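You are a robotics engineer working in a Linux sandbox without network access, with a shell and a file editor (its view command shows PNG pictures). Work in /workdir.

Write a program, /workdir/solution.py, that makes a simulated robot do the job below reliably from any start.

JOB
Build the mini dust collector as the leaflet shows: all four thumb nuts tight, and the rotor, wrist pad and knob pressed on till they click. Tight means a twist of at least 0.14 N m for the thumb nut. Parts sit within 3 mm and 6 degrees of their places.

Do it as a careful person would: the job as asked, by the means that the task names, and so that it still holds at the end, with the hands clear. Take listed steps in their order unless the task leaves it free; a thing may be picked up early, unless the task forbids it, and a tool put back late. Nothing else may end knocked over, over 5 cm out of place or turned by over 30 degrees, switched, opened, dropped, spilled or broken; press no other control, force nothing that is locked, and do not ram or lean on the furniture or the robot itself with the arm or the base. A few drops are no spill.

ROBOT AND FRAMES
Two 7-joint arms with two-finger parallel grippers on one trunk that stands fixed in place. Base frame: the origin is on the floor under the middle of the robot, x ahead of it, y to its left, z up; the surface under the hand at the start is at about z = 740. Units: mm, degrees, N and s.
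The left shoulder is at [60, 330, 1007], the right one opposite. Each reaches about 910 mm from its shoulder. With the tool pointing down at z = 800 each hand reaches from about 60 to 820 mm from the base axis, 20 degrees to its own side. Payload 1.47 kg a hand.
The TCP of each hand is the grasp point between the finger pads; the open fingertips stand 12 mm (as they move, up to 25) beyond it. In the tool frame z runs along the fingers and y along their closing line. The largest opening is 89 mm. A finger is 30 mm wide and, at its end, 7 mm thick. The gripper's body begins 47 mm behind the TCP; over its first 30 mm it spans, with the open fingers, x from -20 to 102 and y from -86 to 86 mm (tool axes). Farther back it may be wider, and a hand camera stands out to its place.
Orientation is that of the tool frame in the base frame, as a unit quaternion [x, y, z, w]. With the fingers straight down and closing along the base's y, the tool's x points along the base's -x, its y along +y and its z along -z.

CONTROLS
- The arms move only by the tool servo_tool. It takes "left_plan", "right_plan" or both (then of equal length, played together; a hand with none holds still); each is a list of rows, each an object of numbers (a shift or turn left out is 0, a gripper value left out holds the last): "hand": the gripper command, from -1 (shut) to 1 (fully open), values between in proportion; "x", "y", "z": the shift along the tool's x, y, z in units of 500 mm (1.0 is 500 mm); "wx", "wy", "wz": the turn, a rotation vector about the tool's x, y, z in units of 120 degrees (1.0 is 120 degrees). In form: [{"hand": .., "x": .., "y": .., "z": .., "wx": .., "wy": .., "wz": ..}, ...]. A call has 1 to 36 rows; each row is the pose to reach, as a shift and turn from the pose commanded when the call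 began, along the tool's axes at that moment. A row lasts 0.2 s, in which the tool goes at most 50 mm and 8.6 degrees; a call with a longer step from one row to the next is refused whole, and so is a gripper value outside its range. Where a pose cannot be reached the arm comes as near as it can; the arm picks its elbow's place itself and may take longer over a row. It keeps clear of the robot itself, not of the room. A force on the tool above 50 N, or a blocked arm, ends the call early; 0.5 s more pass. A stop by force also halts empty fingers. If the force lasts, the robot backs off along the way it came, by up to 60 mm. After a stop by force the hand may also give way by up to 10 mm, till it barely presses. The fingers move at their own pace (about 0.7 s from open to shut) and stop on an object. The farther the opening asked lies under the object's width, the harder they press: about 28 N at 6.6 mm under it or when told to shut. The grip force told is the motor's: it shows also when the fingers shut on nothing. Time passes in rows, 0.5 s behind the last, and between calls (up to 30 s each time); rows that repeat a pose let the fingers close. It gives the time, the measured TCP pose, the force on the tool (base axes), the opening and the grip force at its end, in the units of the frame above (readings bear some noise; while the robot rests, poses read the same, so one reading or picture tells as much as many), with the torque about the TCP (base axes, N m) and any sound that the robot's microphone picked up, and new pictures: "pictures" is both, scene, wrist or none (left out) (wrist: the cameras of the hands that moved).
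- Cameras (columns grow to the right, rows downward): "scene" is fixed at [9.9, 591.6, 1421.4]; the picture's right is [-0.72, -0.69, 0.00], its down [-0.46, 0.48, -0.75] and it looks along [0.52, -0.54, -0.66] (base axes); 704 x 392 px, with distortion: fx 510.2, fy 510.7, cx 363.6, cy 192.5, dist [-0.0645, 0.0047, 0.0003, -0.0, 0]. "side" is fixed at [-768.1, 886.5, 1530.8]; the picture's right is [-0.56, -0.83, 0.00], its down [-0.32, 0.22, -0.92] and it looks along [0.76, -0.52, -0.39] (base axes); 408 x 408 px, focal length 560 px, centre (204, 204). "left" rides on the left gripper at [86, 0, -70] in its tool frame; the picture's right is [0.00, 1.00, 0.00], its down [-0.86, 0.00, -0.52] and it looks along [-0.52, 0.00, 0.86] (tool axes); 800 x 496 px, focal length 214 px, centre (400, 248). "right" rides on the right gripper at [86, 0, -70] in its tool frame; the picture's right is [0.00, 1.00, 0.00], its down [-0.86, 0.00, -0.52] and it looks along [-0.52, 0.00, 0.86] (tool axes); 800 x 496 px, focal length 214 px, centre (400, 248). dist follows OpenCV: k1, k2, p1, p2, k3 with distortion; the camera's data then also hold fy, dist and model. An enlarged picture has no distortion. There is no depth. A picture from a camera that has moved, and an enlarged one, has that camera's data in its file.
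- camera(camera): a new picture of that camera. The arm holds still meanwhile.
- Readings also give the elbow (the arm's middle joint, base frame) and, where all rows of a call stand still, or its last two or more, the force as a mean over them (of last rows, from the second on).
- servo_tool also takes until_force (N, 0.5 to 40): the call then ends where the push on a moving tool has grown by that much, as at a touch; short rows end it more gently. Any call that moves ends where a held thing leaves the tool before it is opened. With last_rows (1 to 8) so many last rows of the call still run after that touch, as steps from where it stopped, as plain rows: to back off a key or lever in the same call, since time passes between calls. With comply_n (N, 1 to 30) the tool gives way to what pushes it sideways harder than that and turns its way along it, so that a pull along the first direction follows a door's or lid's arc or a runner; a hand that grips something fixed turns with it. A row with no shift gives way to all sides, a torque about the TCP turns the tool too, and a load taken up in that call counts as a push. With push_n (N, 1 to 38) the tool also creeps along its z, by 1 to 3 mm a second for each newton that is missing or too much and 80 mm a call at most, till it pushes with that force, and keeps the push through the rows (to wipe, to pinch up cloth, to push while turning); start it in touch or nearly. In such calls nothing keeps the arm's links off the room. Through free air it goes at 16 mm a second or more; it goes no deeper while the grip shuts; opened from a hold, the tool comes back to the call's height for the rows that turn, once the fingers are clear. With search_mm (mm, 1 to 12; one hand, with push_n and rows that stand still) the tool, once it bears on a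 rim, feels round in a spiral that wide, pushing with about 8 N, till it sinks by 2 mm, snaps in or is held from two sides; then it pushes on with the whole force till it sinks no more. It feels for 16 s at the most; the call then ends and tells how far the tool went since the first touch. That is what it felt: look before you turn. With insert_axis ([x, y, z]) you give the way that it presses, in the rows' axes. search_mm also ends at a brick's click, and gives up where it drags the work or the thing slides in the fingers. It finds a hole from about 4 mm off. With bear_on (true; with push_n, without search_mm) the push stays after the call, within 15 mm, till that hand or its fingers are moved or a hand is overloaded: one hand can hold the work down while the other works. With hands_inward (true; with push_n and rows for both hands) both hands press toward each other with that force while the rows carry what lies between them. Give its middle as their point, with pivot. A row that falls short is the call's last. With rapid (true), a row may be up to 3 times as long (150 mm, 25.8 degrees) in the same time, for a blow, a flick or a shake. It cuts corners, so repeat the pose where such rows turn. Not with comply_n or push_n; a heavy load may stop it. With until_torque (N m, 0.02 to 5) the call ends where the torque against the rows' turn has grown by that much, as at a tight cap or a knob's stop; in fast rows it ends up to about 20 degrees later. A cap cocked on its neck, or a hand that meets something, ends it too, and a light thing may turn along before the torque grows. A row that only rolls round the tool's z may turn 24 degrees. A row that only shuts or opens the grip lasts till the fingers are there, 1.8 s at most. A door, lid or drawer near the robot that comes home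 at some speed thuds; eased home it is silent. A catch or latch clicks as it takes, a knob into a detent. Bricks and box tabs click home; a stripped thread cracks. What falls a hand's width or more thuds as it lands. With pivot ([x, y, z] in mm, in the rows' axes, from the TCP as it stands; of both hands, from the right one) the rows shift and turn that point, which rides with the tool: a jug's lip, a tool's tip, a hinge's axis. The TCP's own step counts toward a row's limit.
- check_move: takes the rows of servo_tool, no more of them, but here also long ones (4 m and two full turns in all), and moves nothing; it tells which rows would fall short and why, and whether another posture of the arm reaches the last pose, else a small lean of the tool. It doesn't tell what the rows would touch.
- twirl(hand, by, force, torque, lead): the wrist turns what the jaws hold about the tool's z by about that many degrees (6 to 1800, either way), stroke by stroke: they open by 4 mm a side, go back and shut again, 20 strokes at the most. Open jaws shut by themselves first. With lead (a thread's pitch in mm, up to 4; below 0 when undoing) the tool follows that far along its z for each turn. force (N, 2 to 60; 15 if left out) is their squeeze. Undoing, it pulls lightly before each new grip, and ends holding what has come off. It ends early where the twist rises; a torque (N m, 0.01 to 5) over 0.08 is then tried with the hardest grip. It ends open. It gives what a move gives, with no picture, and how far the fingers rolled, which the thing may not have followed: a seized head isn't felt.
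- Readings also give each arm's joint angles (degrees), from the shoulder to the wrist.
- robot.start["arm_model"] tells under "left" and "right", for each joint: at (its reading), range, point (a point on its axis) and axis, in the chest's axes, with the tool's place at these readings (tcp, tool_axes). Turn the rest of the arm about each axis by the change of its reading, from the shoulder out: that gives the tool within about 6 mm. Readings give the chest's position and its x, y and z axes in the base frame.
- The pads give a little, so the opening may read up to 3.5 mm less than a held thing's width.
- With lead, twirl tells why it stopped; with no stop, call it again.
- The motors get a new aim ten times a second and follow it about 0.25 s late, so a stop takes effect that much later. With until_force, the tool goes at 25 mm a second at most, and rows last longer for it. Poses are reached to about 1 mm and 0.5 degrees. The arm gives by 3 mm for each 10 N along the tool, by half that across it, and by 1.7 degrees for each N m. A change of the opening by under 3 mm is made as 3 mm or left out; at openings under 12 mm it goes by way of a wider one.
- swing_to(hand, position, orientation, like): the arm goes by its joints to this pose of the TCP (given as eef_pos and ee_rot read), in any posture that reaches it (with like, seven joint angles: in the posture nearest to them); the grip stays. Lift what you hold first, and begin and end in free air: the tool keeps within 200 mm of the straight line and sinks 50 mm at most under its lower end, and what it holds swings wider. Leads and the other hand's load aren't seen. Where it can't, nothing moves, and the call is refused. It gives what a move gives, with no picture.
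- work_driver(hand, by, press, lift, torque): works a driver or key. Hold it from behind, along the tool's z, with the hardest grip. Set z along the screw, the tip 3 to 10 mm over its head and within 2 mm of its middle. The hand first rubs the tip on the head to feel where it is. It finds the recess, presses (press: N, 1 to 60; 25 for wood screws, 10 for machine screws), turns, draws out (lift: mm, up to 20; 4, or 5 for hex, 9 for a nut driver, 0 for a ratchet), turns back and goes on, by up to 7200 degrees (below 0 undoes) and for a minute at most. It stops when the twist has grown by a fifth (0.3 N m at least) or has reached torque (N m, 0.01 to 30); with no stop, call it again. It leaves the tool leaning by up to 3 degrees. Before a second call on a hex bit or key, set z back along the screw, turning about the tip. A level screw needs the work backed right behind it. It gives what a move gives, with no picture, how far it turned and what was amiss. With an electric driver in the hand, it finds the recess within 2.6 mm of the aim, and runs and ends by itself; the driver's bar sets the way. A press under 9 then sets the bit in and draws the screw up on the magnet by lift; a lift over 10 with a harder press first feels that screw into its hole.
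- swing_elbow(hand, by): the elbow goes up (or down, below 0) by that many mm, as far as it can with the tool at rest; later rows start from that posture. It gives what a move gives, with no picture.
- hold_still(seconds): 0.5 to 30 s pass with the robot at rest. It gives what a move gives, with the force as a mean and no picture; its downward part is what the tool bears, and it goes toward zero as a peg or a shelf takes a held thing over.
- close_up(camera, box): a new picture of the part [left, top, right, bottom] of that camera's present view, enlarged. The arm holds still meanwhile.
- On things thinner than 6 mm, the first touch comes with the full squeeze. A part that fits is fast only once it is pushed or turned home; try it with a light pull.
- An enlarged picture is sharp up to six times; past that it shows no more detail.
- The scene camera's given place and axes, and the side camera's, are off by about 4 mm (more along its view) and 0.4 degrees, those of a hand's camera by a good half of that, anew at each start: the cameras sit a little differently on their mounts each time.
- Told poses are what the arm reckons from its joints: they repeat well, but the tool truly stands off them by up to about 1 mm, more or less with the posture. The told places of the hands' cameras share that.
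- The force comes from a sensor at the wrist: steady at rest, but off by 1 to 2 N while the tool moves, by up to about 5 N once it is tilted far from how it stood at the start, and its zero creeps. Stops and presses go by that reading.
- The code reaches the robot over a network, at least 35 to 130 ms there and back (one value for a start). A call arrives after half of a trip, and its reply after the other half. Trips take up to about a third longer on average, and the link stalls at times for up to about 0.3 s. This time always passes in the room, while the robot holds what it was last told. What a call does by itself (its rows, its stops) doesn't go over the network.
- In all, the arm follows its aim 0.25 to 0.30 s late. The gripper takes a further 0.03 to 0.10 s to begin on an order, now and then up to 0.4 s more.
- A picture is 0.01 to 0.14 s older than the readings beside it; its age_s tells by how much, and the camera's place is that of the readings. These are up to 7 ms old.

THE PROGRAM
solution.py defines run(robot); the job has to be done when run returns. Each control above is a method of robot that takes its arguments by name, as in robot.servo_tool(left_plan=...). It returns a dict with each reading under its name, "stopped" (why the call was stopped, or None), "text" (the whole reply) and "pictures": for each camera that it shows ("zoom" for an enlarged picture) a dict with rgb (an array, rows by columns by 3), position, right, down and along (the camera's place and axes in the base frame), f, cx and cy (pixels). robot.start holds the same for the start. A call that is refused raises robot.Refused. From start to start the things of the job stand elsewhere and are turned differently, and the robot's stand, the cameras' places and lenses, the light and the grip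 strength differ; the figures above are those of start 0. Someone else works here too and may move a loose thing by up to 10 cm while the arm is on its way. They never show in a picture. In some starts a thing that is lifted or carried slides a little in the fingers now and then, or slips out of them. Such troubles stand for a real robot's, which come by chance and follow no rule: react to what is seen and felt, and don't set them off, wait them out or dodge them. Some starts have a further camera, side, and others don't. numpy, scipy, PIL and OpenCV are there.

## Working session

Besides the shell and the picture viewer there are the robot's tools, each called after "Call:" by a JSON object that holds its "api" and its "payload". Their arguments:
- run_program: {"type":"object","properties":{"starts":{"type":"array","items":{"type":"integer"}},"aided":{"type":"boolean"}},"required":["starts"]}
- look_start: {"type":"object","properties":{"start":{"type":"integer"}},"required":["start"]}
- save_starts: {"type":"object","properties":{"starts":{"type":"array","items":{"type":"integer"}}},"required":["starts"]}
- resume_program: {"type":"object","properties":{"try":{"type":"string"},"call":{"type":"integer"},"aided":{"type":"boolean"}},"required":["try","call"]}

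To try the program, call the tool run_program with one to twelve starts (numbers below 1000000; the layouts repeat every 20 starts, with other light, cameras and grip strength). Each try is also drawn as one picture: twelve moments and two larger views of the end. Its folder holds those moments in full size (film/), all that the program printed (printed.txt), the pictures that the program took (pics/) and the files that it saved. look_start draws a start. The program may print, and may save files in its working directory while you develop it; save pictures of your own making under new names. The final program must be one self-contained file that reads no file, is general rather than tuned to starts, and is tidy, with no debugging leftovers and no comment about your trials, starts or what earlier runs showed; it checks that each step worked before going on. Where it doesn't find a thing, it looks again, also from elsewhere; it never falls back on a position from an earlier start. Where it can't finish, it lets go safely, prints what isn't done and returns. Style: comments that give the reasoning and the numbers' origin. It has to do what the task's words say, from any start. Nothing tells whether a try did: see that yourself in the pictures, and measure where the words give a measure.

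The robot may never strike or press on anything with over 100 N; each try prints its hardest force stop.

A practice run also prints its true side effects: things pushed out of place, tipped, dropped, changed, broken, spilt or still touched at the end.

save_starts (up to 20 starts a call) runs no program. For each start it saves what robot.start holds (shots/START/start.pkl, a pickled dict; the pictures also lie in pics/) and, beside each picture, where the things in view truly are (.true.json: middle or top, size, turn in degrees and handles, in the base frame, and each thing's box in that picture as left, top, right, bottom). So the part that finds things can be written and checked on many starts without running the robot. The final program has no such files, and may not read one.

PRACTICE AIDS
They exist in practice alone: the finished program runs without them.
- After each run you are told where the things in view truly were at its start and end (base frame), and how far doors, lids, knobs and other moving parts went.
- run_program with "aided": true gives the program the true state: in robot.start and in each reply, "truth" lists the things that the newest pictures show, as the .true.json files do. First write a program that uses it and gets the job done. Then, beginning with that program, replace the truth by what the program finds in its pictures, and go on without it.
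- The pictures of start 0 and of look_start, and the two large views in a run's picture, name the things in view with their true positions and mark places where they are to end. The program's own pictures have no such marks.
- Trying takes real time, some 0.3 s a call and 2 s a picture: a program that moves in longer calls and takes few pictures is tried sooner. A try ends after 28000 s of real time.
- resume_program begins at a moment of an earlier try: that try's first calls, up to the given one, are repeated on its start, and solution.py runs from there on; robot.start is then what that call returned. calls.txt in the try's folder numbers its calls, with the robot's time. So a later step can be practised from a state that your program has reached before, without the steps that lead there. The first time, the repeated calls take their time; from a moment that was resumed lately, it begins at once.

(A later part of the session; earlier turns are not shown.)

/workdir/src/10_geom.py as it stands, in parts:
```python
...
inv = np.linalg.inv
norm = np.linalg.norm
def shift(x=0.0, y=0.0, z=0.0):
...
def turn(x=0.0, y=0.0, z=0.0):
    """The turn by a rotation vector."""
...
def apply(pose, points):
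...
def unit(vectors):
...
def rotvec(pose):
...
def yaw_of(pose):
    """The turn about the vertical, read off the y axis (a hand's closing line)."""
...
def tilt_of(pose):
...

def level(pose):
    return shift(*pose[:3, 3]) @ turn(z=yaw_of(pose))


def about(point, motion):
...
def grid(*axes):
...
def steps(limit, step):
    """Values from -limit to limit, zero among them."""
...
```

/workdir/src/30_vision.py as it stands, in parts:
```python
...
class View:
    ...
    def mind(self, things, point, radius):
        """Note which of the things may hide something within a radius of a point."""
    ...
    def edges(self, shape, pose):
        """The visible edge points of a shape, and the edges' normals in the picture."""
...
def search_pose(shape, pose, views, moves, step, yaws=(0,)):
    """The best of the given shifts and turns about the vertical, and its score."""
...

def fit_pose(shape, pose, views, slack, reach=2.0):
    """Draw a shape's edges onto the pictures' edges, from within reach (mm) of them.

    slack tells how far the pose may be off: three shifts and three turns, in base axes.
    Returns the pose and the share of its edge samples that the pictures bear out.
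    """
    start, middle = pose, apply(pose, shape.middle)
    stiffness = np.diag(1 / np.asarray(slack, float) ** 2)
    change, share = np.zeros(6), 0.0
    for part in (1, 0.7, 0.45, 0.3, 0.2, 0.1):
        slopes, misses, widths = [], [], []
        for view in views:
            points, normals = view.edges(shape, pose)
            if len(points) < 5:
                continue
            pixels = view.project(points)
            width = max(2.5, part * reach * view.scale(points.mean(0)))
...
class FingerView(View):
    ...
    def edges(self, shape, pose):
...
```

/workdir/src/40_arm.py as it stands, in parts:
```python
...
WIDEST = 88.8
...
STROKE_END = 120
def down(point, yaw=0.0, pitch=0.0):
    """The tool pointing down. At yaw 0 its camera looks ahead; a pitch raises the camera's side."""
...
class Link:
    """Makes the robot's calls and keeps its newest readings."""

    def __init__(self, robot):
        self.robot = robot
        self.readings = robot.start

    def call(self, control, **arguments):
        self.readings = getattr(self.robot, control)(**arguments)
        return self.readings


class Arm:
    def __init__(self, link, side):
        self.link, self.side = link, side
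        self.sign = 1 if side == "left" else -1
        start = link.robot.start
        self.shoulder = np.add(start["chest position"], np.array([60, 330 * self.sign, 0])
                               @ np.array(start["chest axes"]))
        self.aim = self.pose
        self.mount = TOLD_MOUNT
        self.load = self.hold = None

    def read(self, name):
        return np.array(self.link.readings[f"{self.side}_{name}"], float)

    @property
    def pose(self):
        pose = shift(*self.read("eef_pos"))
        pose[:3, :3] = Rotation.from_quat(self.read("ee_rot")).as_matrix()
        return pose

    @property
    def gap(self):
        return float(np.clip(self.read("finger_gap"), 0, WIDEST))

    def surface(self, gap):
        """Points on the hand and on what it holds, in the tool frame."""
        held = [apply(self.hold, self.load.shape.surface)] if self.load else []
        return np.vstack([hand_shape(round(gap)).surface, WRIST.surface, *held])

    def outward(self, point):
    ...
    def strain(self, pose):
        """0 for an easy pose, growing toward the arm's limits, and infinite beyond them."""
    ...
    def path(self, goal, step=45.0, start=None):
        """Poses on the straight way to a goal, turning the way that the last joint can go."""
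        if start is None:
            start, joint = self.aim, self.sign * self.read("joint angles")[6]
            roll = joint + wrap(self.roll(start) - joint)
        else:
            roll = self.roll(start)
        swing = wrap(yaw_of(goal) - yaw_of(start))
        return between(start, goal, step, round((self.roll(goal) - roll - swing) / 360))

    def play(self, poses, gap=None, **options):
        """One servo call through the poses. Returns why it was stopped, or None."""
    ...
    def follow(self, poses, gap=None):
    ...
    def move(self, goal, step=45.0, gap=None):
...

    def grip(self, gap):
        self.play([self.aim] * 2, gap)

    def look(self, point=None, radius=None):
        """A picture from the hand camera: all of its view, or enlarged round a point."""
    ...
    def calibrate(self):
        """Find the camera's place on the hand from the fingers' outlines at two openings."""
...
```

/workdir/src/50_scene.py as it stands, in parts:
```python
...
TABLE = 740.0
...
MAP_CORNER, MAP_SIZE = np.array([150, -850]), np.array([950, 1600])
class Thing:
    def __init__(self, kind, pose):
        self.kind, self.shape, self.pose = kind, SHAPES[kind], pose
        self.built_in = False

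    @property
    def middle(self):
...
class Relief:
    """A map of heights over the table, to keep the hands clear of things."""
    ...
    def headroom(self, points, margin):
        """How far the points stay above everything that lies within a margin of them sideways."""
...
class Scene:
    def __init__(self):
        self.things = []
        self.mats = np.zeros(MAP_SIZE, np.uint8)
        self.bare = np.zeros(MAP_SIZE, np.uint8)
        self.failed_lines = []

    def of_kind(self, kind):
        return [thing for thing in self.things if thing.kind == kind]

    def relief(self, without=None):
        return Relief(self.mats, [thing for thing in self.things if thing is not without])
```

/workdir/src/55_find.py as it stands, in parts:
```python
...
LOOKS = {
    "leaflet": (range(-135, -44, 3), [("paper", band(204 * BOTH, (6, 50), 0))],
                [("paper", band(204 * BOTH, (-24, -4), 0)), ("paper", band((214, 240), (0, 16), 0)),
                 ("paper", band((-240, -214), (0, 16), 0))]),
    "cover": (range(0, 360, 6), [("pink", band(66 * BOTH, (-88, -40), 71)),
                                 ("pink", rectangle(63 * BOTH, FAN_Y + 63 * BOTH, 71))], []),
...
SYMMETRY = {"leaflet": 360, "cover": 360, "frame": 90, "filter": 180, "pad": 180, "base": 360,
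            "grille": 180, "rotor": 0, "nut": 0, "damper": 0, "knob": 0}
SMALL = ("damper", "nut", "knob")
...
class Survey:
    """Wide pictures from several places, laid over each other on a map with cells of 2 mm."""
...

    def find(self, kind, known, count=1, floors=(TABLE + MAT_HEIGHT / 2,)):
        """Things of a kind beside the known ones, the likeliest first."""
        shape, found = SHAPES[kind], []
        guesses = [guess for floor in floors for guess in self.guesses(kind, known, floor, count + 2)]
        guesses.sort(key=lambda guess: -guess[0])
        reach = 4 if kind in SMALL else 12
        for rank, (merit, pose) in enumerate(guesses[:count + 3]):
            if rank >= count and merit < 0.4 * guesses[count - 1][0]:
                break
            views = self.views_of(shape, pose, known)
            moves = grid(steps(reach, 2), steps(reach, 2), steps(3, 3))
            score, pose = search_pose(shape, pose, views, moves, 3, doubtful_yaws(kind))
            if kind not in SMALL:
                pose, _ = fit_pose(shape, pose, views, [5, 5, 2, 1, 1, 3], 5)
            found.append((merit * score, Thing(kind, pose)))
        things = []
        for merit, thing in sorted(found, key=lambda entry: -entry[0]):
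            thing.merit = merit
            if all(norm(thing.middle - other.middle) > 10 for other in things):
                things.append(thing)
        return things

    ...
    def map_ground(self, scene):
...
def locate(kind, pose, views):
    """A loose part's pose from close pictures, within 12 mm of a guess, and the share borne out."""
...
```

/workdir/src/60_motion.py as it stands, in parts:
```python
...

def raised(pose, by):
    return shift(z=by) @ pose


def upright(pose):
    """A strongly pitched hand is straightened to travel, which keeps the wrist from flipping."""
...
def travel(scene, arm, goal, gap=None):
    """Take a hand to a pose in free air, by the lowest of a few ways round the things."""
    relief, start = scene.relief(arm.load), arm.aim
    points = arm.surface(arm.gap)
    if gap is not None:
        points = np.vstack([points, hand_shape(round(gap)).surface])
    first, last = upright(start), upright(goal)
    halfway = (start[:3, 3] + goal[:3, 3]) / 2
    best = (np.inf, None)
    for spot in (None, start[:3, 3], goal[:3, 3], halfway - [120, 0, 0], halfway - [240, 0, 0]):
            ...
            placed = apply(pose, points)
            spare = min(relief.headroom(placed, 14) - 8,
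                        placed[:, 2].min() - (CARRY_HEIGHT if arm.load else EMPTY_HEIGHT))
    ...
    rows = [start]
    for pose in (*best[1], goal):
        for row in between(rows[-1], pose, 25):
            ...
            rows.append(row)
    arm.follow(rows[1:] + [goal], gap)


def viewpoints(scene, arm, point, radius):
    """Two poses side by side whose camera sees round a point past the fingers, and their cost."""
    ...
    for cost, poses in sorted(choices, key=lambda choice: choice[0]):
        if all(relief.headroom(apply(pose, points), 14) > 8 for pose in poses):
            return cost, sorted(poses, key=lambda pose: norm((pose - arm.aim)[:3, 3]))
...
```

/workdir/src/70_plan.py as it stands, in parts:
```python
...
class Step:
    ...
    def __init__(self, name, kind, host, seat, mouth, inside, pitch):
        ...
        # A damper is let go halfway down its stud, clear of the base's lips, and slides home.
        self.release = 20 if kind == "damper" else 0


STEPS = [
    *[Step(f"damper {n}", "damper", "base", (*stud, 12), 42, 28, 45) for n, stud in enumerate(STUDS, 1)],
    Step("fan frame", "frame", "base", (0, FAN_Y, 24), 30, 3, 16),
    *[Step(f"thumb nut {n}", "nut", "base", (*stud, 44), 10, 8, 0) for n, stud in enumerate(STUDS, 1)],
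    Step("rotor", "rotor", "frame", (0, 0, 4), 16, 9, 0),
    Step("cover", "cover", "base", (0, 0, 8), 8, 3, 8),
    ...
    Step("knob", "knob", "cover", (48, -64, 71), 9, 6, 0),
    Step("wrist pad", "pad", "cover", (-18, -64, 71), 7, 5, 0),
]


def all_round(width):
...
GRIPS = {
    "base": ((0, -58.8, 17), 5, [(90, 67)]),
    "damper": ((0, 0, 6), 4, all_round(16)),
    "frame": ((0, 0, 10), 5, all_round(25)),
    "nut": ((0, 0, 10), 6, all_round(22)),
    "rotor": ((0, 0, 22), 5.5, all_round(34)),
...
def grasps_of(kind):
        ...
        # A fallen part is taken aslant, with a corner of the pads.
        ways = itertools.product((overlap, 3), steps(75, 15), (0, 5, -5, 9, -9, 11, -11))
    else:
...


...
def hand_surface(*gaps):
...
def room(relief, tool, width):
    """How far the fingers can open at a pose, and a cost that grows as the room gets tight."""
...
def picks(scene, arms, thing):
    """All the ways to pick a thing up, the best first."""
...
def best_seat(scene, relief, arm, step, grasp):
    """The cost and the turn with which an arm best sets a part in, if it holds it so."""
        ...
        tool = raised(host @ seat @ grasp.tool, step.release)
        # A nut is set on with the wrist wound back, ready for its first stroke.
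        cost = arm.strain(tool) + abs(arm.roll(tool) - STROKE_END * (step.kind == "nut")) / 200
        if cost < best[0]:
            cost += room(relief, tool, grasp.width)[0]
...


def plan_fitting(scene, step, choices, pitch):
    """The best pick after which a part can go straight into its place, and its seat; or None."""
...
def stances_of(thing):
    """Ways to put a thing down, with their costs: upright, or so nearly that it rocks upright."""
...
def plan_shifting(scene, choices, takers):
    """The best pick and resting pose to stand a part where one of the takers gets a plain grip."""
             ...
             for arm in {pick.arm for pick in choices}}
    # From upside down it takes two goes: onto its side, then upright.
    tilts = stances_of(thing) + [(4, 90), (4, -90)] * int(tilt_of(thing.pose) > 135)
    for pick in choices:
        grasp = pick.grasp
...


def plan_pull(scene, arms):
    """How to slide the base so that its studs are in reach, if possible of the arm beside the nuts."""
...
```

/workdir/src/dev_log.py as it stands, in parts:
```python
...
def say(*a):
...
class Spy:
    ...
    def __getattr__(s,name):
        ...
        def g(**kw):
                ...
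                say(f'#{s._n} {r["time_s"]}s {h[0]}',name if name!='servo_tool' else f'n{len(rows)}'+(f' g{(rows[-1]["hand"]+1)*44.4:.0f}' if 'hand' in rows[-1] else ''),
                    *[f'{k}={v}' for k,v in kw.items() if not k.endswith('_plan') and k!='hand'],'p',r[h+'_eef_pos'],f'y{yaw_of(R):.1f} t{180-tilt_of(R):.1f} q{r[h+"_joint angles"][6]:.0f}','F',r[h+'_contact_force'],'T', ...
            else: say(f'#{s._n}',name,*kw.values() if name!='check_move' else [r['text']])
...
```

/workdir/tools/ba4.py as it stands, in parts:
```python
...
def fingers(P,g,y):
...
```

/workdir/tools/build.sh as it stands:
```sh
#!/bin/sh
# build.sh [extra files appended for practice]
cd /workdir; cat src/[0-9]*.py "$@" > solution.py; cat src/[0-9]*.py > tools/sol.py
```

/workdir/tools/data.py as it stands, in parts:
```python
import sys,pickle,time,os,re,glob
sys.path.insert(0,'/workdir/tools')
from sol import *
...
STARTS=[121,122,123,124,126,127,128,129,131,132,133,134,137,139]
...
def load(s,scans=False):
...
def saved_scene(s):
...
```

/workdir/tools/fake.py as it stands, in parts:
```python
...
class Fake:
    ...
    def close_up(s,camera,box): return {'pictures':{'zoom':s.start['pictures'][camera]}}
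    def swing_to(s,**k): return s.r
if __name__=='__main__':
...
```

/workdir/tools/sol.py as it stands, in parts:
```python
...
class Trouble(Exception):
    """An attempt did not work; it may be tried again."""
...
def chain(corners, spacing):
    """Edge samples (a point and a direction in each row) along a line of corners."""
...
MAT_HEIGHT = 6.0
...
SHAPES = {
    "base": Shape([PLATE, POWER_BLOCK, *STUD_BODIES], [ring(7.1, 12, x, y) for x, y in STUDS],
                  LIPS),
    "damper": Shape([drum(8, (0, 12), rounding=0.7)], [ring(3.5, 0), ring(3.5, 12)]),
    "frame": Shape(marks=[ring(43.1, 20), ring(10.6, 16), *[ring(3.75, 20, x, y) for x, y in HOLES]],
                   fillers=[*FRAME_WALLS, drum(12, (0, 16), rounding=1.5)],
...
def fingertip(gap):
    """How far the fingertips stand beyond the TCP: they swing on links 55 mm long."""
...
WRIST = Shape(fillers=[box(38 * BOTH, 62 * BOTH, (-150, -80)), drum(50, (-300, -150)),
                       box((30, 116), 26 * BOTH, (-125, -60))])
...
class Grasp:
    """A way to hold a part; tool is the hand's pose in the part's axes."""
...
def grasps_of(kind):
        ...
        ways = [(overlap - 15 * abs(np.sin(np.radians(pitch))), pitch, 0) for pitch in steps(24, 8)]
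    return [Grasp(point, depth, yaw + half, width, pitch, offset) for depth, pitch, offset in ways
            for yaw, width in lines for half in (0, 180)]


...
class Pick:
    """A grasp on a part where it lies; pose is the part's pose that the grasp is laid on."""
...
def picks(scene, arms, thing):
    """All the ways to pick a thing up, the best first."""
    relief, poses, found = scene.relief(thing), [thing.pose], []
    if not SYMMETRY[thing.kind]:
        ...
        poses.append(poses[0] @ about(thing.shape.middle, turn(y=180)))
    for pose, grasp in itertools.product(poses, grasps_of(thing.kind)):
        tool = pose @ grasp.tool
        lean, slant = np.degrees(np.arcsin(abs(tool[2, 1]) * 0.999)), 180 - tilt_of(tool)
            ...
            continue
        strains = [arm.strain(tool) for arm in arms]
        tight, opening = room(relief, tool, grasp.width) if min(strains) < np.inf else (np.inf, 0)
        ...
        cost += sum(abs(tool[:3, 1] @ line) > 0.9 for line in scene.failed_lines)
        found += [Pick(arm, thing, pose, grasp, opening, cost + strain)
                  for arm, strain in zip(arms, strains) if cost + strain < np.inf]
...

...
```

```bash
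cd /workdir && python3 - <<'E'
import re
def sub(f,a,b,n=1):
    s=open(f).read(); assert s.count(a)>=1,(f,a); open(f,'w').write(s.replace(a,b) if n==0 else s.replace(a,b,n))
# vision: slack in chosen axes
sub('src/30_vision.py','def fit_pose(shape, pose, views, slack, reach=2.0):','def fit_pose(shape, pose, views, slack, reach=2.0, axes=np.eye(4)):')
sub('src/30_vision.py','three shifts and three turns, in base axes.','three shifts and three turns along the axes.')
sub('src/30_vision.py','''    stiffness = np.diag(1 / np.asarray(slack, float) ** 2)
''','''    ways = np.kron(np.eye(2), axes[:3, :3])
    stiffness = ways / np.asarray(slack, float) ** 2 @ ways.T
''')
# arm
sub('src/40_arm.py','''    """Makes the robot's calls and keeps its newest readings."""''','''    """Makes the robot's calls, keeps its newest readings and counts the clicks that it hears."""''')
sub('src/40_arm.py','''        self.readings = robot.start

''','''        self.readings = robot.start
        self.clicks = 0

''')
sub('src/40_arm.py','''(**arguments)
        return self.readings''','''(**arguments)
        self.clicks += any(sound in str(self.readings.get("heard")) for sound in ("snap", "click"))
        return self.readings''')
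sub('src/40_arm.py','''        self.load = self.hold = None
''','''        self.load = self.hold = None
        self.easy_joints = self.read("joint angles")
''')
sub('src/40_arm.py','''    def surface(self, gap):''','''    @property
    def grips(self):
        """Whether something is between the fingers; all the parts are over 10 mm wide."""
        return self.gap > 7 and self.read("grip_force") > 1.2

    def surface(self, gap):''')
sub('src/40_arm.py','''    def grip(self, gap):''','''    def feel(self, goal, force=4, step=5):
        """Go slowly toward a goal till something is touched. Returns how far short the hand is."""
        poses = self.path(goal, step)
        for first in range(0, len(poses), 36):
            if self.play(poses[first:first + 36], until_force=force):
                break
        return norm((self.pose - goal)[:3, 3])

    def settle(self, goal):
        """Come to a near pose exactly. The arm ignores tiny moves, so it goes by way of a rise."""
        for _ in range(3):
            if norm((self.pose - goal)[:2, 3]) < 0.35 and norm(rotvec(inv(goal) @ self.pose)) < 0.6:
                break
            self.aim = self.pose
            self.follow([raised(goal, 2), goal, goal])
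        self.aim = self.pose

    def grip(self, gap):''')
# geometry helper moves up
sub('src/60_motion.py','''def raised(pose, by):
    return shift(z=by) @ pose


''','')
sub('src/10_geom.py','''def level(pose):''','''def raised(pose, by):
    return shift(z=by) @ pose


def level(pose):''')
sub('src/60_motion.py','''"""Take a hand to a pose in free air, by the lowest of a few ways round the things."""''','''"""Take a hand to the free air over a pose, by the lowest of a few ways round the things."""''')
sub('src/60_motion.py','relief.headroom(placed, 14) - 8,','relief.headroom(placed, 14) - 12,')
sub('src/60_motion.py','for pose in (*best[1], goal):','for pose in best[1]:')
sub('src/60_motion.py','arm.follow(rows[1:] + [goal], gap)','arm.follow(rows[1:] + rows[-1:], gap)')
sub('src/60_motion.py','relief.headroom(apply(pose, points), 14) > 8 for','relief.headroom(apply(pose, points), 14) > 12 for')
# scene
sub('src/50_scene.py','''        self.built_in = False
''','''        self.built_in = self.measured = False
''')
sub('src/50_scene.py','''        self.failed_lines = []

    def of_kind(self, kind):
        return [thing for thing in self.things if thing.kind == kind]

    def relief(self, without=None):
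        return Relief(self.mats, [thing for thing in self.things if thing is not without])''','''        self.failed_lines = []
        self.false_finds = []

    def of_kind(self, kind):
        return [thing for thing in self.things if thing.kind == kind]

    def loose(self, kind):
        return [thing for thing in self.of_kind(kind) if not thing.built_in]

    def others(self, than):
        return [thing for thing in self.things if thing is not than]

    @property
    def work(self):
        """The part by which the assembly is found: the base, and later the cover that hides it."""
        return next(thing for kind in ("cover", "base") for thing in self.of_kind(kind) if thing.built_in)

    def move_work(self, pose):
        motion = pose @ inv(self.work.pose)
        for thing in self.things:
            if thing.built_in:
                thing.pose = motion @ thing.pose

    def relief(self, without=None):
        return Relief(self.mats, self.others(without))''')
# survey: demote false finds
sub('src/55_find.py','''    def find(self, kind, known, count=1, floors=(TABLE + MAT_HEIGHT / 2,)):
        """Things of a kind beside the known ones, the likeliest first."""''','''    def find(self, kind, known, count, floors, false_finds):
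        """The likeliest things of a kind beside the known ones."""''')
sub('src/55_find.py','''        guesses = [guess for floor in floors for guess in self.guesses(kind, known, floor, count + 2)]
''','''        wrong = [thing.middle for thing in false_finds if thing.kind == kind]
        guesses = [(merit * 0.4 ** sum(norm((pose[:3, 3] - place)[:2]) < 15 for place in wrong), pose)
                   for floor in floors for merit, pose in self.guesses(kind, known, floor, count + 2)]
''')
sub('src/55_find.py','''        for merit, thing in sorted(found, key=lambda entry: -entry[0]):
            thing.merit = merit
''','''        for _, thing in sorted(found, key=lambda entry: -entry[0]):
''')
sub('src/55_find.py','''                things.append(thing)
        return things''','''                things.append(thing)
        return things[:count]''')
# planner
sub('src/70_plan.py','steps(75, 15), (0, 5','steps(90, 15), (0, 5')
sub('src/70_plan.py','''        # A nut is set on with the wrist wound back, ready for its first stroke.
        cost = arm.strain(tool) + abs(arm.roll(tool) - STROKE_END * (step.kind == "nut")) / 200
''','''        cost = arm.strain(tool) + abs(arm.roll(tool)) / 200
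''')
sub('src/70_plan.py','''    # From upside down it takes two goes: onto its side, then upright.
    tilts = stances_of(thing) + [(4, 90), (4, -90)] * int(tilt_of(thing.pose) > 135)
''','''    # From upside down or out of a corner it takes two goes: onto its side in the open, then upright.
    tilts = stances_of(thing) + [(6, 90), (6, -90)] * int(tilt_of(thing.pose) > 60)
''')
E
cat > src/80_build.py <<'E'


# ---------------------------------------------------------------- looking

# Places of the left hand for the wide pictures; the right hand's are opposite. They lie above
# the leaflet's top (260 mm), and together they show all of the table that the arms reach.
STATIONS = ((540, 450), (540, 250), (520, 50))
# A part that was lost may lie on the table, on a mat or at any height on the other parts.
GROUND = [TABLE + MAT_HEIGHT / 2]
FLOORS = GROUND + [TABLE + height for height in (14, 26, 40, 54, 68, 80)]
LEVEL_SLACK = [3, 3, 2, 0.01, 0.01, 2]
# The share of a shape's edges that the pictures must bear out. True fits reach 0.6 to 1.
FOUND = 0.45


class Looker:
    """Keeps the scene up to date, with one arm at work and the other out of its way."""

    def __init__(self, robot):
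        self.link = Link(robot)
        self.arms = [Arm(self.link, side) for side in ("left", "right")]
        self.scene = Scene()
        self.active = self.work_seen_by = None
        self.surveys = 0

    def park(self, arm):
        point = (330, 450 * arm.sign, 1000)
        travel(self.scene, arm, down(point, arm.outward(point) - 60 * arm.sign))
        # After strong pitches the arm may be left with its elbow or wrist turned over.
        if np.abs(arm.read("joint angles")[[2, 4]]).max() > 110:
            self.link.call("swing_to", hand=arm.side, position=arm.read("eef_pos").tolist(),
                           orientation=arm.read("ee_rot").tolist(), like=arm.easy_joints.tolist())
            arm.aim = arm.pose

    def go(self, arm, pose, gap=None):
        if self.active not in (None, arm):
            self.park(self.active)
        self.active = arm
        travel(self.scene, arm, pose, gap)

    def prepare(self):
        for arm in self.arms:
            self.park(arm)
        for arm in self.arms:
            if arm.calibrate() < 0.7:
                arm.move(shift(60, -60 * arm.sign) @ arm.aim)
                if arm.calibrate() < 0.5:
                    raise Trouble(f"the {arm.side} camera doesn't show the fingers")

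    def survey(self):
        """Wide pictures of the table, each time with the cameras turned another way."""
        views, way = [], self.surveys % 3
        self.surveys += 1
        for arm in sorted(self.arms, key=lambda arm: arm is not self.active):
            for x, y in STATIONS:
                point = (x, y * arm.sign - 60, 1030)
                yaw = (-90 * arm.sign, arm.outward(point) - 35 * arm.sign, 90 * arm.sign)[way]
                self.go(arm, down(point, yaw), WIDEST)
                views.append(arm.look())
        return Survey(views)

    def take_stock(self, floors):
        """Find all the loose parts anew, and the assembly if it has gone from its place."""
        scene = self.scene
        for _ in range(3):
            survey = self.survey()
            survey.map_ground(scene)
            scene.things = [thing for thing in scene.things if thing.built_in or thing.kind == "leaflet"]
            if scene.of_kind("base") and not scene.work.measured:
                work = scene.work
                for found in survey.find(work.kind, scene.of_kind("leaflet"), 1, [work.pose[2, 3]], []):
                    scene.move_work(level(found.pose))
            lacking = []
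            for kind in LOOKS:
                count = (4 if kind in ("damper", "nut") else 1) - len(scene.of_kind(kind))
                found = survey.find(kind, scene.things, count, floors, scene.false_finds) if count else []
                scene.things += found
                lacking += [kind] * (count - len(found))
            for base in scene.loose("base"):
                base.pose, base.built_in = level(base.pose), True
            if not lacking:
                return
        print("Not found on the table:", ", ".join(lacking))

    def picture(self, arm, thing, point, radius):
        """An enlarged picture round a point that knows what may hide the thing."""
        if arm.load:
            arm.load.pose = arm.pose @ arm.hold
        view = arm.look(point, radius)
        view.mind(self.scene.others(thing), point, 1.6 * radius)
        return view

    def pair(self, thing, arm=None):
        """Two close pictures of a thing from side by side, if possible by the given arm."""
        radius, arm = max(65, thing.shape.radius + 20), arm or self.active
        ways = {each: viewpoints(self.scene, each, thing.middle, radius) for each in self.arms}
        arm = min(self.arms, key=lambda each: ways[each][0] + 5 * (each is not arm))
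        if not ways[arm][1]:
            raise Trouble(f"the {thing.kind} is out of reach")
        views = []
        for pose in ways[arm][1]:
            self.go(arm, pose, WIDEST)
            views.append(self.picture(arm, thing, thing.middle, radius))
        return views

    def scan(self, thing):
        """Measure a loose part, and the small ones beside it."""
        views = self.pair(thing, min(self.arms, key=lambda arm: norm(thing.middle - arm.shoulder)))
        beside = [other for other in self.scene.others(thing) if other.kind in SMALL
                  and not (other.measured or other.built_in) and norm(other.middle - thing.middle) < 50]
        for part in (thing, *beside):
            for view in views:
                view.mind(self.scene.others(part), part.middle, part.shape.radius)
            pose, share = locate(part.kind, part.pose, views)
            taken = any(norm(apply(pose, part.shape.middle) - other.middle) < 8
                        for other in self.scene.others(part) if other.kind == part.kind)
            if share > FOUND and not taken:
                part.pose, part.measured = pose, True
        if not thing.measured:
            self.scene.false_finds.append(thing)
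            raise Trouble(f"no {thing.kind} is where one was seen")

    def scan_work(self, arm):
        """Measure where the assembly stands. Returns the pictures."""
        if not self.scene.of_kind("base"):
            raise Trouble("the base was not found")
        work = self.scene.work
        views = self.pair(work, arm)
        for reach, step, yaws in ((4, 2, steps(2, 2)), (24, 3, np.add.outer([0, 180], steps(12, 3)).ravel())):
            moves = grid(steps(reach, step), steps(reach, step), [0])
            _, pose = search_pose(work.shape, work.pose, views, moves, step, yaws)
            for fine in (3, 1.5):
                pose, share = fit_pose(work.shape, pose, views, LEVEL_SLACK, fine)
            work.measured = share > FOUND
            if work.measured:
                self.scene.move_work(level(pose))
                self.work_seen_by = arm
                return views
        raise Trouble(f"the {work.kind} is not where it was")

    def seat_of(self, step, near=None):
        """A step's seat; of those that differ only by a turn, the one nearest to a pose."""
        host = self.scene.of_kind(step.host)[0].pose
        if near is None or not SYMMETRY[step.kind]:
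            return host @ step.seat @ turn(z=0 if near is None else yaw_of(inv(host) @ near))
        return min((host @ seat for seat in step.seats), key=lambda seat: norm(rotvec(inv(seat) @ near)))

    def inspect(self, arm, step, part):
        """Look at a part on the assembly. Returns how high its foot is over its seat."""
        views = self.scan_work(arm)
        for view in views:
            view.mind(self.scene.others(part), part.middle, part.shape.radius + step.mouth)
        seat = self.seat_of(step, part.pose)
        _, pose = search_pose(part.shape, seat, views, grid([0], [0], np.arange(-2, step.mouth + 2)), 1)
        pose, share = fit_pose(part.shape, pose, views, [1.5, 1.5, 2, 2, 2, 2])
        off = inv(seat) @ pose
        if share < FOUND or norm(off[:2, 3]) > 2.5 or tilt_of(off) > 5:
            raise Trouble("it is not seen in its place")
        part.pose = level(pose)
        return step.height(off)


# ---------------------------------------------------------------- building

ATTEMPTS = 6
# Where a part is tried next if it doesn't go on, along the tool's x and y. The fingers centre
# it along y, so x is the less sure.
NUDGES = ((0, 0), (1.2, 0), (-1.2, 0), (0, 1.2), (0, -1.2), (2.2, 0), (-2.2, 0))
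NUT_WIDTH, NUT_OPENING = 22, 32
# A nut is tight at 0.14 N m; the wrist's reading scatters by 0.015.
TIGHT = 0.155


class Builder(Looker):
    def __init__(self, robot):
        super().__init__(robot)
        self.last_pick = None
        self.placed = {}

    def take_hold(self, pick):
        """Close the fingers on a part. Returns its pose in the hand."""
        arm, thing, grasp = pick.arm, pick.thing, pick.grasp
        self.last_pick = pick
        # The way in runs between the pads, as steeply as they allow.
        closing = pick.tool[:3, 1]
        way = unit([0, 0, 1] - closing * closing[2])
        top = apply(thing.pose, thing.shape.surface)[:, 2].max()
        tips = apply(pick.tool, hand_surface(pick.opening))[:, 2].min()
        rise = shift(*way * (top + 5 - tips) / way[2])
        self.go(arm, rise @ pick.tool, pick.opening)
        if arm.feel(rise @ pick.tool) > 3:
            raise Trouble(f"something is in the way over the {thing.kind}")
        # Someone may have moved it meanwhile. This look also shares the arm's error at the grasp.
        view = self.picture(arm, thing, thing.middle, thing.shape.radius + 14)
        _, pose = search_pose(thing.shape, pick.pose, [view], grid(steps(3, 1), steps(3, 1), [0]), 1)
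        pose, share = fit_pose(thing.shape, pose, [view], [1.5, 1.5, 0.3, 0.5, 0.5, 1])
        if share < FOUND:
            thing.measured = False
            raise Trouble(f"the {thing.kind} is no longer where it was")
        tool = pose @ grasp.tool
        arm.settle(rise @ tool)
        if arm.feel(tool, 3, 2.5) > 3:
            raise Trouble(f"the fingers touched something beside the {thing.kind}")
        # A full squeeze would pinch a damper's hole.
        arm.grip(13 if thing.kind == "damper" else 0)
        if not arm.grips or abs(arm.gap - grasp.width) > 3.5:
            raise Trouble(f"the fingers did not close on the {thing.kind}")
        # The pads centre the part and turn it flat against themselves.
        off = apply(inv(arm.pose) @ pose, grasp.point) - apply(inv(grasp.tool), grasp.point)
        return shift(off[0], 0, off[2]) @ inv(grasp.tool)

    def pick_up(self, pick):
        pick.arm.hold = self.take_hold(pick)
        pick.arm.load, pick.thing.measured = pick.thing, False

    def let_go(self, arm):
        _, opening = room(self.scene.relief(arm.load), arm.pose, round(arm.gap))
        if arm.load:
            arm.load.pose = arm.pose @ arm.hold
        arm.grip(opening + 2)
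        arm.load = None

    def measure_hold(self, arm):
        """Find the part in the fingers. It may have slid between the pads or swung on them."""
        part = arm.load
        if not arm.grips:
            raise Trouble(f"the {part.kind} slipped out of the fingers")
        view = self.picture(arm, part, apply(arm.pose @ arm.hold, part.shape.middle), part.shape.radius + 14)
        slack = [1.5, 0.3, 1, 1, 2, 0.5]
        best = fit_pose(part.shape, view.tool @ arm.hold, [view], slack, 2, view.tool)
        if best[1] < 0.75:
            slides = grid(steps(9, 1.5), [0], steps(9, 1.5)) @ view.tool[:3, :3].T
            swings = [about((0, 0, fingertip(arm.gap) - 3), turn(y=swing)) for swing in steps(20, 4)]
            _, pose = max((search_pose(part.shape, view.tool @ swing @ arm.hold, [view], slides, 1.5)
                           for swing in swings), key=lambda found: found[0])
            best = max(best, fit_pose(part.shape, pose, [view], slack, 2, view.tool), key=lambda fit: fit[1])
        if best[1] < FOUND:
            raise Trouble(f"the {part.kind} is not seen in the fingers")
        arm.hold = inv(view.tool) @ best[0]

    def put_down(self, arm, pose):
        self.go(arm, pose)
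        arm.feel(raised(pose, 8))
        arm.feel(pose, 3, 1.5)
        self.let_go(arm)

    def pull_base(self):
        """Slide the base nearer by its power block, if its studs are out of reach."""
        self.scan_work(self.active)
        way = plan_pull(self.scene, self.arms)
        if not way.any():
            return
        choices = picks(self.scene, self.arms, self.scene.work)
        if not choices:
            raise Trouble("the base is out of reach")
        arm = choices[0].arm
        hold = self.take_hold(choices[0])
        short = arm.feel(shift(*way) @ arm.aim, 10)
        self.scene.move_work(level(arm.pose @ hold))
        self.work_seen_by = None
        self.let_go(arm)
        if short > 10:
            raise Trouble("the base met something on its way")

    def fetch(self, step, pitch):
        """Pick up a part so that it can go straight into its place. Returns the arm and the seat.

        A part that lies badly, or on the wrong side of the table, is first stood somewhere else.
        """
        scene = self.scene
        for _ in range(5):
            parts = scene.loose(step.kind)
            if not parts:
                raise Trouble("it was not found")
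            for part in parts:
                if not part.measured:
                    self.scan(part)
            choices = [found for found in (picks(scene, self.arms, part) for part in parts) if found]
            # A part that fell on the assembly hides it and is in the way, so it's taken off first.
            fallen = [found for found in choices if scene.lies_on_work(found[0].thing)]
            plans = [plan_fitting(scene, step, found, pitch) for found in choices if not fallen]
            if any(plans):
                pick, seat = min(filter(None, plans), key=lambda plan: plan[0].cost)
                if self.work_seen_by is not pick.arm:
                    self.scan_work(pick.arm)
                self.pick_up(pick)
                return pick.arm, seat
            pick, rest = plan_clearing(scene, self.arms, step, fallen or choices)
            self.pick_up(pick)
            self.put_down(pick.arm, rest)
        raise Trouble("no grip on it was found that lets it go in")

    def set_in(self, arm, step, seat):
        """Lower the held part into its place by sight and feel, and let go of it."""
        host = self.scene.of_kind(step.host)[0]

        def hand_at(height):
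            return raised(host.pose @ seat, height) @ inv(arm.hold)

        def height():
            return step.height(inv(host.pose @ seat) @ arm.pose @ arm.hold)

        self.go(arm, hand_at(step.mouth))
        self.measure_hold(arm)
        # From here the camera errs as the hand does, so the error drops out.
        view = self.picture(arm, host, apply(host.pose @ seat, (0, 0, step.mouth)), arm.load.shape.radius + 45)
        pose, share = fit_pose(host.shape, host.pose, [view], [1, 1, 0.5, 0.01, 0.01, 0.3])
        if share > FOUND:
            self.scene.move_work(level(pose) @ inv(host.pose) @ self.scene.work.pose)
        for nudge in NUDGES:
            aside = shift(*apply(turn(z=yaw_of(arm.pose)), (*nudge, 0)))
            if arm.feel(aside @ hand_at(step.mouth + 3)) > 3:
                raise Trouble("something is in the way over its place")
            arm.settle(aside @ hand_at(step.mouth + 3))
            # A damper is let go in the air; the others go on till they bear.
            bottom = aside @ hand_at(step.release or -3)
            for force in (3, 6):
                if arm.feel(raised(arm.aim, -7), force, 1) < 1.5 and height() > step.release:
                    arm.feel(bottom, force, 2)
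                if height() < step.inside:
                    break
            self.measure_hold(arm)
            if height() < step.inside:
                self.let_go(arm)
                return
            arm.feel(raised(arm.aim, step.mouth + 3 - height()), 8)
        raise Trouble("it did not go into its place")

    def place(self, step, pitch):
        arm, seat = self.fetch(step, pitch)
        part = arm.load
        self.set_in(arm, step, seat)
        part.built_in, part.pose = True, self.scene.of_kind(step.host)[0].pose @ seat
        try:
            if self.inspect(arm, step, part) > (step.inside if step.kind in FASTENED else 2.5):
                raise Trouble("it is not down in its place")
        except Trouble:
            part.built_in = False
            raise
        return part

    def handiest(self, point):
        """The arm that works best straight over a point."""
        return min(self.arms, key=lambda arm: arm.strain(down(point, arm.outward(point) + 180))
                   + (arm is not self.active))

    def tighten(self, step, nut):
        """Run a nut down its stud in strokes of the wrist, then twist it tight."""
        # The fingertips stay 3.5 mm over the frame, so that the pads have all of the nut.
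        grip_point = (0, 0, 3.5 + fingertip(NUT_WIDTH))
        arm = self.handiest(apply(self.seat_of(step), grip_point))
        if self.work_seen_by is not arm:
            self.scan_work(arm)
        wound, sweep = plan_stroke(self.scene, arm, apply(self.seat_of(step), grip_point))
        self.go(arm, wound, NUT_OPENING)
        if arm.feel(wound, 3, 3) > 3:
            raise Trouble("the fingers touched something beside the nut")
        # Six turns bring it down; the strokes suffice for twice as many.
        for _ in range(round(12 * 360 / sweep)):
            arm.settle(wound)
            self.grip_nut(arm)
            met_twist = arm.spin(sweep, until_torque=0.07)
            self.wind_back(arm, wound)
            if met_twist and self.twist(arm, wound, sweep) >= TIGHT:
                if self.inspect(arm, step, nut) > 2:
                    raise Trouble("it jams above the frame")
                return
        raise Trouble("it did not get tight")

    @staticmethod
    def grip_nut(arm):
        arm.grip(0)
        if abs(arm.gap - NUT_WIDTH) > 3.5:
            raise Trouble("the fingers did not close on the nut")

    @staticmethod
    def wind_back(arm, wound):
        arm.grip(NUT_OPENING)
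        arm.spin(arm.roll(arm.aim) - arm.roll(wound))

    def twist(self, arm, wound, sweep):
        """Turn a nut on in small steps. Returns the greatest twist that it bore at rest.

        The pads ride over its knurls at about 0.2 N m, once in 30 degrees, so it can't be stripped.
        """
        arm.settle(wound)
        zero, most = arm.read("ft_torque")[2], 0.0
        self.grip_nut(arm)
        for _ in range(int(min(sweep, 90) / 5)):
            arm.play([arm.aim @ turn(z=5)] * 4)
            most = max(most, arm.read("ft_torque")[2] - zero)
            if most > TIGHT + 0.03:
                break
        self.wind_back(arm, wound)
        return most

    def press(self, step, part, clicks):
        """Press a part home with the shut fingertips, harder and harder till it clicks."""
        tip_point = (0, 0, part.shape.size[2] + fingertip(0))
        arm = self.handiest(apply(part.pose, tip_point))
        if self.link.clicks == clicks:
            if self.work_seen_by is not arm:
                self.scan_work(arm)
            on_top = plan_press(self.scene, arm, apply(part.pose, tip_point))
            self.go(arm, on_top, 0)
            arm.feel(raised(on_top, 4))
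            arm.feel(raised(on_top, -step.mouth), 3, 1)
            for force in (10, 18, 26, 33, 38, 38):
                # The arm bends aside as it pushes, by 0.15 mm for each newton; that is given back.
                aside = shift(*0.15 * arm.read("contact_force")[:2])
                arm.play([aside @ arm.aim] * 8, push_n=force)
                if self.link.clicks > clicks:
                    break
            arm.move(raised(arm.aim, 15), 5)
        if self.inspect(arm, step, part) > 2.5 or self.link.clicks == clicks:
            raise Trouble("it did not click home")

    def fit(self, step, attempt, clicks):
        if step not in self.placed:
            # If a slanted grip keeps failing, the part is stood up for a plain one.
            self.placed[step] = self.place(step, 0 if attempt in (2, 3) else step.pitch)
        if step.kind == "nut":
            self.tighten(step, self.placed[step])
        elif step.kind in FASTENED:
            self.press(step, self.placed[step], clicks)

    def free_hands(self):
        """Put a part that is still held back where it lay, and open the fingers."""
        for arm in self.arms:
            arm.aim = arm.pose
            if arm.load and arm.grips:
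                self.put_down(arm, self.last_pick.tool)
            elif arm.grips:
                self.let_go(arm)
            arm.load = None

    def keep_trying(self, name, action):
        """Do something; when it fails, take stock of the table and try again."""
        self.scene.failed_lines = []
        for attempt in range(ATTEMPTS):
            try:
                if attempt:
                    self.free_hands()
                    self.take_stock(FLOORS)
                self.last_pick = None
                return action(attempt)
            except (Trouble, self.link.robot.Refused) as trouble:
                print(f"{name}: {trouble}")
                self.work_seen_by = None
                if self.last_pick:
                    self.scene.failed_lines.append(self.last_pick.tool[:3, 1])
        raise Trouble(f"{ATTEMPTS} attempts at the {name} failed")


def run(robot):
    builder, left = Builder(robot), list(STEPS)
    try:
        builder.prepare()
        builder.take_stock(GROUND)
        builder.keep_trying("base", lambda attempt: builder.pull_base())
        while left:
            step, clicks = left[0], builder.link.clicks
            builder.keep_trying(step.name, lambda attempt: builder.fit(step, attempt, clicks))
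            left.pop(0)
    except (Trouble, robot.Refused) as trouble:
        print(f"Giving up: {trouble}.")
    try:
        builder.free_hands()
        for arm in builder.arms:
            builder.park(arm)
    except (Trouble, robot.Refused) as trouble:
        print(f"The hands could not be drawn back: {trouble}.")
    print("Not done: " + ", ".join(step.name for step in left) if left else "The dust collector is built.")
E
python3 - <<'E'
def sub(f,a,b,n=1):
    s=open(f).read(); assert s.count(a)>=1,(f,a); open(f,'w').write(s.replace(a,b,n))
import os; os.chdir('/workdir')
sub('src/50_scene.py','''    def relief(self, without=None):''','''    def lies_on_work(self, thing):
        place = apply(inv(self.work.pose), thing.middle)
        return (np.abs(place[:2]) < self.work.shape.size[:2] / 2).all()

    def relief(self, without=None):''')
sub('src/70_plan.py','''        self.release = 20 if kind == "damper" else 0
''','''        self.release = 20 if kind == "damper" else 0

    def height(self, pose):
        """How high a part's foot is over the seat, given its pose there; a box's at its highest side."""
        half = SHAPES[self.kind].size / 2 * bool(SYMMETRY[self.kind])
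        return pose[2, 3] + np.abs(pose[2, :2] * half[:2]).max()
''')
sub('src/70_plan.py','''7, 5, 0),
]
''','''7, 5, 0),
]
FASTENED = ("nut", "rotor", "knob", "pad")
''')
sub('src/70_plan.py','''def plan_pull(scene, arms):''','''def plan_clearing(scene, arms, step, choices):
    """The pick and resting pose that bring a step's part to hand; if it's hemmed in, a neighbour's."""
    part, plain = scene.loose(step.kind)[0], min(grasps_of(step.kind), key=lambda grasp: grasp.cost)
    takers = [arm for arm in arms if best_seat(scene, scene.relief(part), arm, step, plain)[0] < np.inf]
    if not takers:
        raise Trouble("its place is out of reach")
    beside = [other for other in scene.others(part) if not other.built_in and other.kind in GRIPS
              and norm(other.middle - part.middle) < other.shape.radius + part.shape.radius + 30]
    beside.sort(key=lambda other: norm(other.middle - part.middle) - other.shape.radius)
    for found in itertools.chain(choices, (picks(scene, arms, other) for other in beside)):
        plan = found and plan_shifting(scene, found, takers)
        if plan:
            return plan
    raise Trouble("there is no way to pick it up")


def plan_stroke(scene, arm, point):
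    """Where a stroke of the wrist over a point begins, and how far it may turn clear of the leaflet."""
    relief, best, run = scene.relief(), [], []
    for roll in steps(STROKE_END, 12)[::-1]:
        pose = down(point, arm.outward(point) + 180 + roll)
        run = run + [pose] if relief.headroom(apply(pose, WRIST.surface), 14) > 12 else []
        best = max(best, run, key=len)
    if len(best) < 5:
        raise Trouble("there is no room to turn the hand")
    return best[0], 12 * (len(best) - 1)


def plan_press(scene, arm, point):
    """An easy pose straight over a point: the middle of a stroke."""
    wound, sweep = plan_stroke(scene, arm, point)
    return wound @ turn(z=sweep / 2)


def plan_pull(scene, arms):''')
sub('src/40_arm.py','''    def grip(self, gap):''','''    def spin(self, angle, **options):
        """Roll about the tool's axis, clockwise from above; such rows may turn 24 degrees."""
        angles = np.linspace(0, angle, int(abs(angle) / 23.9) + 2)[1:]
        return self.play([self.aim @ turn(z=each) for each in angles], **options)

    def grip(self, gap):''')
E
cat > src/dev_trace.py <<'E'
def _trace():
    g=globals(); short=lambda P:f"{P[:3,3].round(2)} y{yaw_of(P):.1f} t{tilt_of(P):.1f}"
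    kind_of={id(s):k for k,s in SHAPES.items()}; quiet=[0]
    f0=g['fit_pose']
    def fit(shape,pose,views,slack,reach=2.0,axes=np.eye(4)):
        P,s=f0(shape,pose,views,slack,reach,axes)
        if not quiet[0] and id(shape) in kind_of:
            d=(apply(P,shape.middle)-apply(pose,shape.middle))@axes[:3,:3]
            say('   fit',kind_of[id(shape)],short(P),'d',d.round(2),(rotvec(P@inv(pose))@axes[:3,:3]).round(1),f's{s:.2f} n{sum(len(v.edges(shape,P)[0]) for v in views)}')
        return P,s
    g['fit_pose']=fit
    def hush(f,after=None):
        def w(*a,**k):
            quiet[0]+=1
            try: r=f(*a,**k)
            finally: quiet[0]-=1
            if after: after(a,r)
            return r
        return w
    g['locate']=hush(g['locate'],lambda a,r:say('   locate',a[0],short(r[0]),f'moved {norm((r[0]-a[1])[:3,3]):.1f} s{r[1]:.2f}'))
    Survey.find=hush(Survey.find,lambda a,r:say('   find',a[1],*[t.middle.round() for t in r]))
    def name(x):
        if isinstance(x,Pick): return f'{x.thing.kind} {x.arm.side} cost{x.cost:.1f} p{x.grasp.pitch:.0f} o{x.grasp.offset} open{x.opening:.0f} {short(x.tool)}'
        return x.side if isinstance(x,Arm) else x.name if isinstance(x,Step) else x.kind if isinstance(x,Thing) else ''
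    def wrap_(cls,n):
        f=getattr(cls,n)
        def w(self,*a):
            say('>>',n,*[name(x) for x in a],f'cpu{time.process_time():.0f}')
            try: r=f(self,*a)
            except Trouble as e:
                if not getattr(e,'said',0): e.said=1; say('!! TROUBLE',n,e)
                raise
            if n in('inspect','twist'): say('<<',n,round(r,3))
            if n=='measure_hold': say('<< hold',a[0].load.kind,a[0].hold[:3,3].round(2),rotvec(inv(self.last_pick.grasp.tool)@inv(a[0].hold)).round(1),'foot on work',apply(inv(self.scene.work.pose)@a[0].pose@a[0].hold,(0,0,0)).round(2))
            return r
        setattr(cls,n,w)
    for n in('take_stock','scan','scan_work','inspect'): wrap_(Looker,n)
    for n in('take_hold','measure_hold','put_down','pull_base','set_in','tighten','twist','press','fit','free_hands'): wrap_(Builder,n)
_trace()
E
cat > tools/t4.py <<'E'
from data import *
from fake import Fake
for s in map(int,sys.argv[1:]) if sys.argv[1:] else STARTS:
    sc=saved_scene(s);sc.things=[Thing(*t) for t in pickle.load(open(f'/workdir/pics/fine{s}.pkl','rb'))];L=Link(Fake(s%20));arms=[Arm(L,h) for h in('left','right')];t0=time.time()
    b=sc.of_kind('base')[0];b.built_in=True;w=plan_pull(sc,arms);o=[f'pull{w[:2].round()}'+(picks(sc,arms,b)[0].arm.side[0] if w.any() else '')];b.pose=shift(*w)@b.pose
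    d=lambda p:f"{p.arm.side[0]}{p.cost:.1f}"+(f"p{p.grasp.pitch:.0f}o{p.grasp.offset}" if p.grasp.pitch or p.grasp.offset else '')+(f'({tilt_of(p.thing.pose):.0f})' if tilt_of(p.thing.pose)>8 else '')
    for st in STEPS:
        r=st.kind[:2]+':';th=sc.loose(st.kind)[0]
        for i in range(4):
            ch=[c for c in(picks(sc,arms,t) for t in sc.loose(st.kind)) if c];pl=[p for p in(plan_fitting(sc,st,c,st.pitch) for c in ch) if p]
            if pl: p=min(pl,key=lambda p:p[0].cost)[0];r+=d(p);th=p.thing;break
            try: p,rest=plan_clearing(sc,arms,st,ch)
            except Trouble as e: r+='!!'+str(e);break
            t=p.thing;r+=t.kind[:2]+d(p)+'>';P=rest@inv(p.grasp.tool);c=apply(P,t.shape.middle)
            t.pose=P if 60<tilt_of(P)<120 else shift(*c[:2],740+6*sc.mats[tuple(np.int32(c[:2]-MAP_CORNER))].item())@turn(z=yaw_of(P))
        th.pose=sc.of_kind(st.host)[0].pose@st.seat;th.built_in=True
        if st.kind=='nut': r+=f'/{plan_stroke(sc,p.arm,apply(th.pose,(0,0,28)))[1]}'
        o.append(r)
    print(s,f'{time.time()-t0:.0f}s',*o)
E
sh tools/build.sh src/dev_log.py src/dev_trace.py; cd tools; python3 t4.py 134 139 2>&1 | tail -8
```

```text
134 44s pull[-15.  13.]l da:r1.0 da:r1.0 da:l6.6p-30o11 da:dal6.2p90o-11(89)>l1.0 fr:l0.8 nu:l0.7/240 nu:l0.7/240 nu:l0.7/240 nu:nul6.4p75o-9(90)>l0.7/240 ro:r1.2 co:r1.9 fi:r0.7 gr:r0.4 kn:l1.3 pa:l1.0
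139 41s pull[-47.  17.]l da:r2.9p-15o0(27) da:r4.1p-15o-11(31) da:r5.7p-45o-11(90) da:dar6.2p90o-11(91)>r1.0 fr:r0.8 nu:r0.7/240 nu:l0.7/240 nu:l0.7/240 nu:r0.7/240 ro:r1.1 co:r1.9 fi:r0.7 gr:r0.4 kn:l1.3 pa:l1.0
```

```bash
cd /workdir && cat > tools/ed.py <<'E'
import os; os.chdir('/workdir')
def sub(f,a,b,n=1):
    import glob
    f=glob.glob(f'/workdir/src/{f}*')[0] if not os.path.exists(f) else f
    s=open(f).read(); assert s.count(a)==1 or (n==0 and a in s),(f,s.count(a),a); open(f,'w').write(s.replace(a,b))
E
PYTHONPATH=tools python3 - <<'E'
from ed import *
sub('70','''    return [Grasp(point, depth, yaw + half, width, pitch, offset) for depth, pitch, offset in ways
            for yaw, width in lines for half in (0, 180)]''','''    return sorted((Grasp(point, depth, yaw + half, width, pitch, offset) for depth, pitch, offset in ways
                   for yaw, width in lines for half in (0, 180)), key=lambda grasp: grasp.cost)''')
sub('70','''"""All the ways to pick a thing up, the best first."""
    relief, poses, found = scene.relief(thing), [thing.pose], []''','''"""The good ways to pick a thing up, the best first. The first arm is a little preferred."""
    relief, poses, found, least = scene.relief(thing), [thing.pose], [], np.inf''')
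sub('70','''    for pose, grasp in itertools.product(poses, grasps_of(thing.kind)):
''','''    for grasp, pose in itertools.product(grasps_of(thing.kind), poses):
        if grasp.cost > least + 1.5:
            break
''')
sub('70','strains = [arm.strain(tool) for arm in arms]','strains = [arm.strain(tool) + 0.3 * rank for rank, arm in enumerate(arms)]')
sub('70','''        found += [Pick(''','''        least = min(least, cost + min(strains))
        found += [Pick(''')
sub('80','''        self.active = self.work_seen_by = None
        self.surveys = 0
''','''        self.work_seen_by = None
        self.surveys = 0

    @property
    def active(self):
        return self.arms[0]
''')
sub('80','''        if self.active not in (None, arm):
            self.park(self.active)
        self.active = arm
''','''        if arm is not self.active:
            self.park(self.active)
            self.arms = self.arms[::-1]
''')
sub('80','for arm in sorted(self.arms, key=lambda arm: arm is not self.active):','for arm in self.arms:')
E
sh tools/build.sh src/dev_log.py src/dev_trace.py; cd tools; python3 t4.py 134 139 131 2>&1 | tail -8; cd ..; python3 -m pyflakes tools/sol.py 2>&1 | tail
```

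```text
134 32s pull[-15.  13.]l da:l1.0 da:l1.0 da:l6.6p-30o11 da:dal6.2p90o-11(89)>l1.0 fr:l0.8 nu:l0.7/240 nu:l0.7/240 nu:l0.7/240 nu:nul6.4p75o-9(90)>l0.7/240 ro:l1.2 co:l2.0 fi:r1.0 gr:r0.7 kn:l1.3 pa:l1.0
139 28s pull[-47.  17.]l da:l2.9p15o0(27) da:r4.4p-15o-11(31) da:r6.0p-45o-11(90) da:dar6.5p90o-11(91)>l1.0 fr:l0.8 nu:l0.7/240 nu:l0.7/240 nu:l0.7/240 nu:l0.7/240 ro:l1.1 co:r2.2 fi:r1.0 gr:r0.7 kn:l1.3 pa:l1.0
131 8s pull[0. 0.] da:l1.0 da:l2.2p0o-5 da:l3.0p15o0(30) da:r5.7p-30o-11(90) fr:l0.8 nu:l0.7/240 nu:l0.7/240 nu:l0.7/240 nu:l0.8/240 ro:l1.1 co:l1.9 fi:r1.3 gr:r1.0 kn:l1.3 pa:l1.0
python3.13: No module named pyflakes
```

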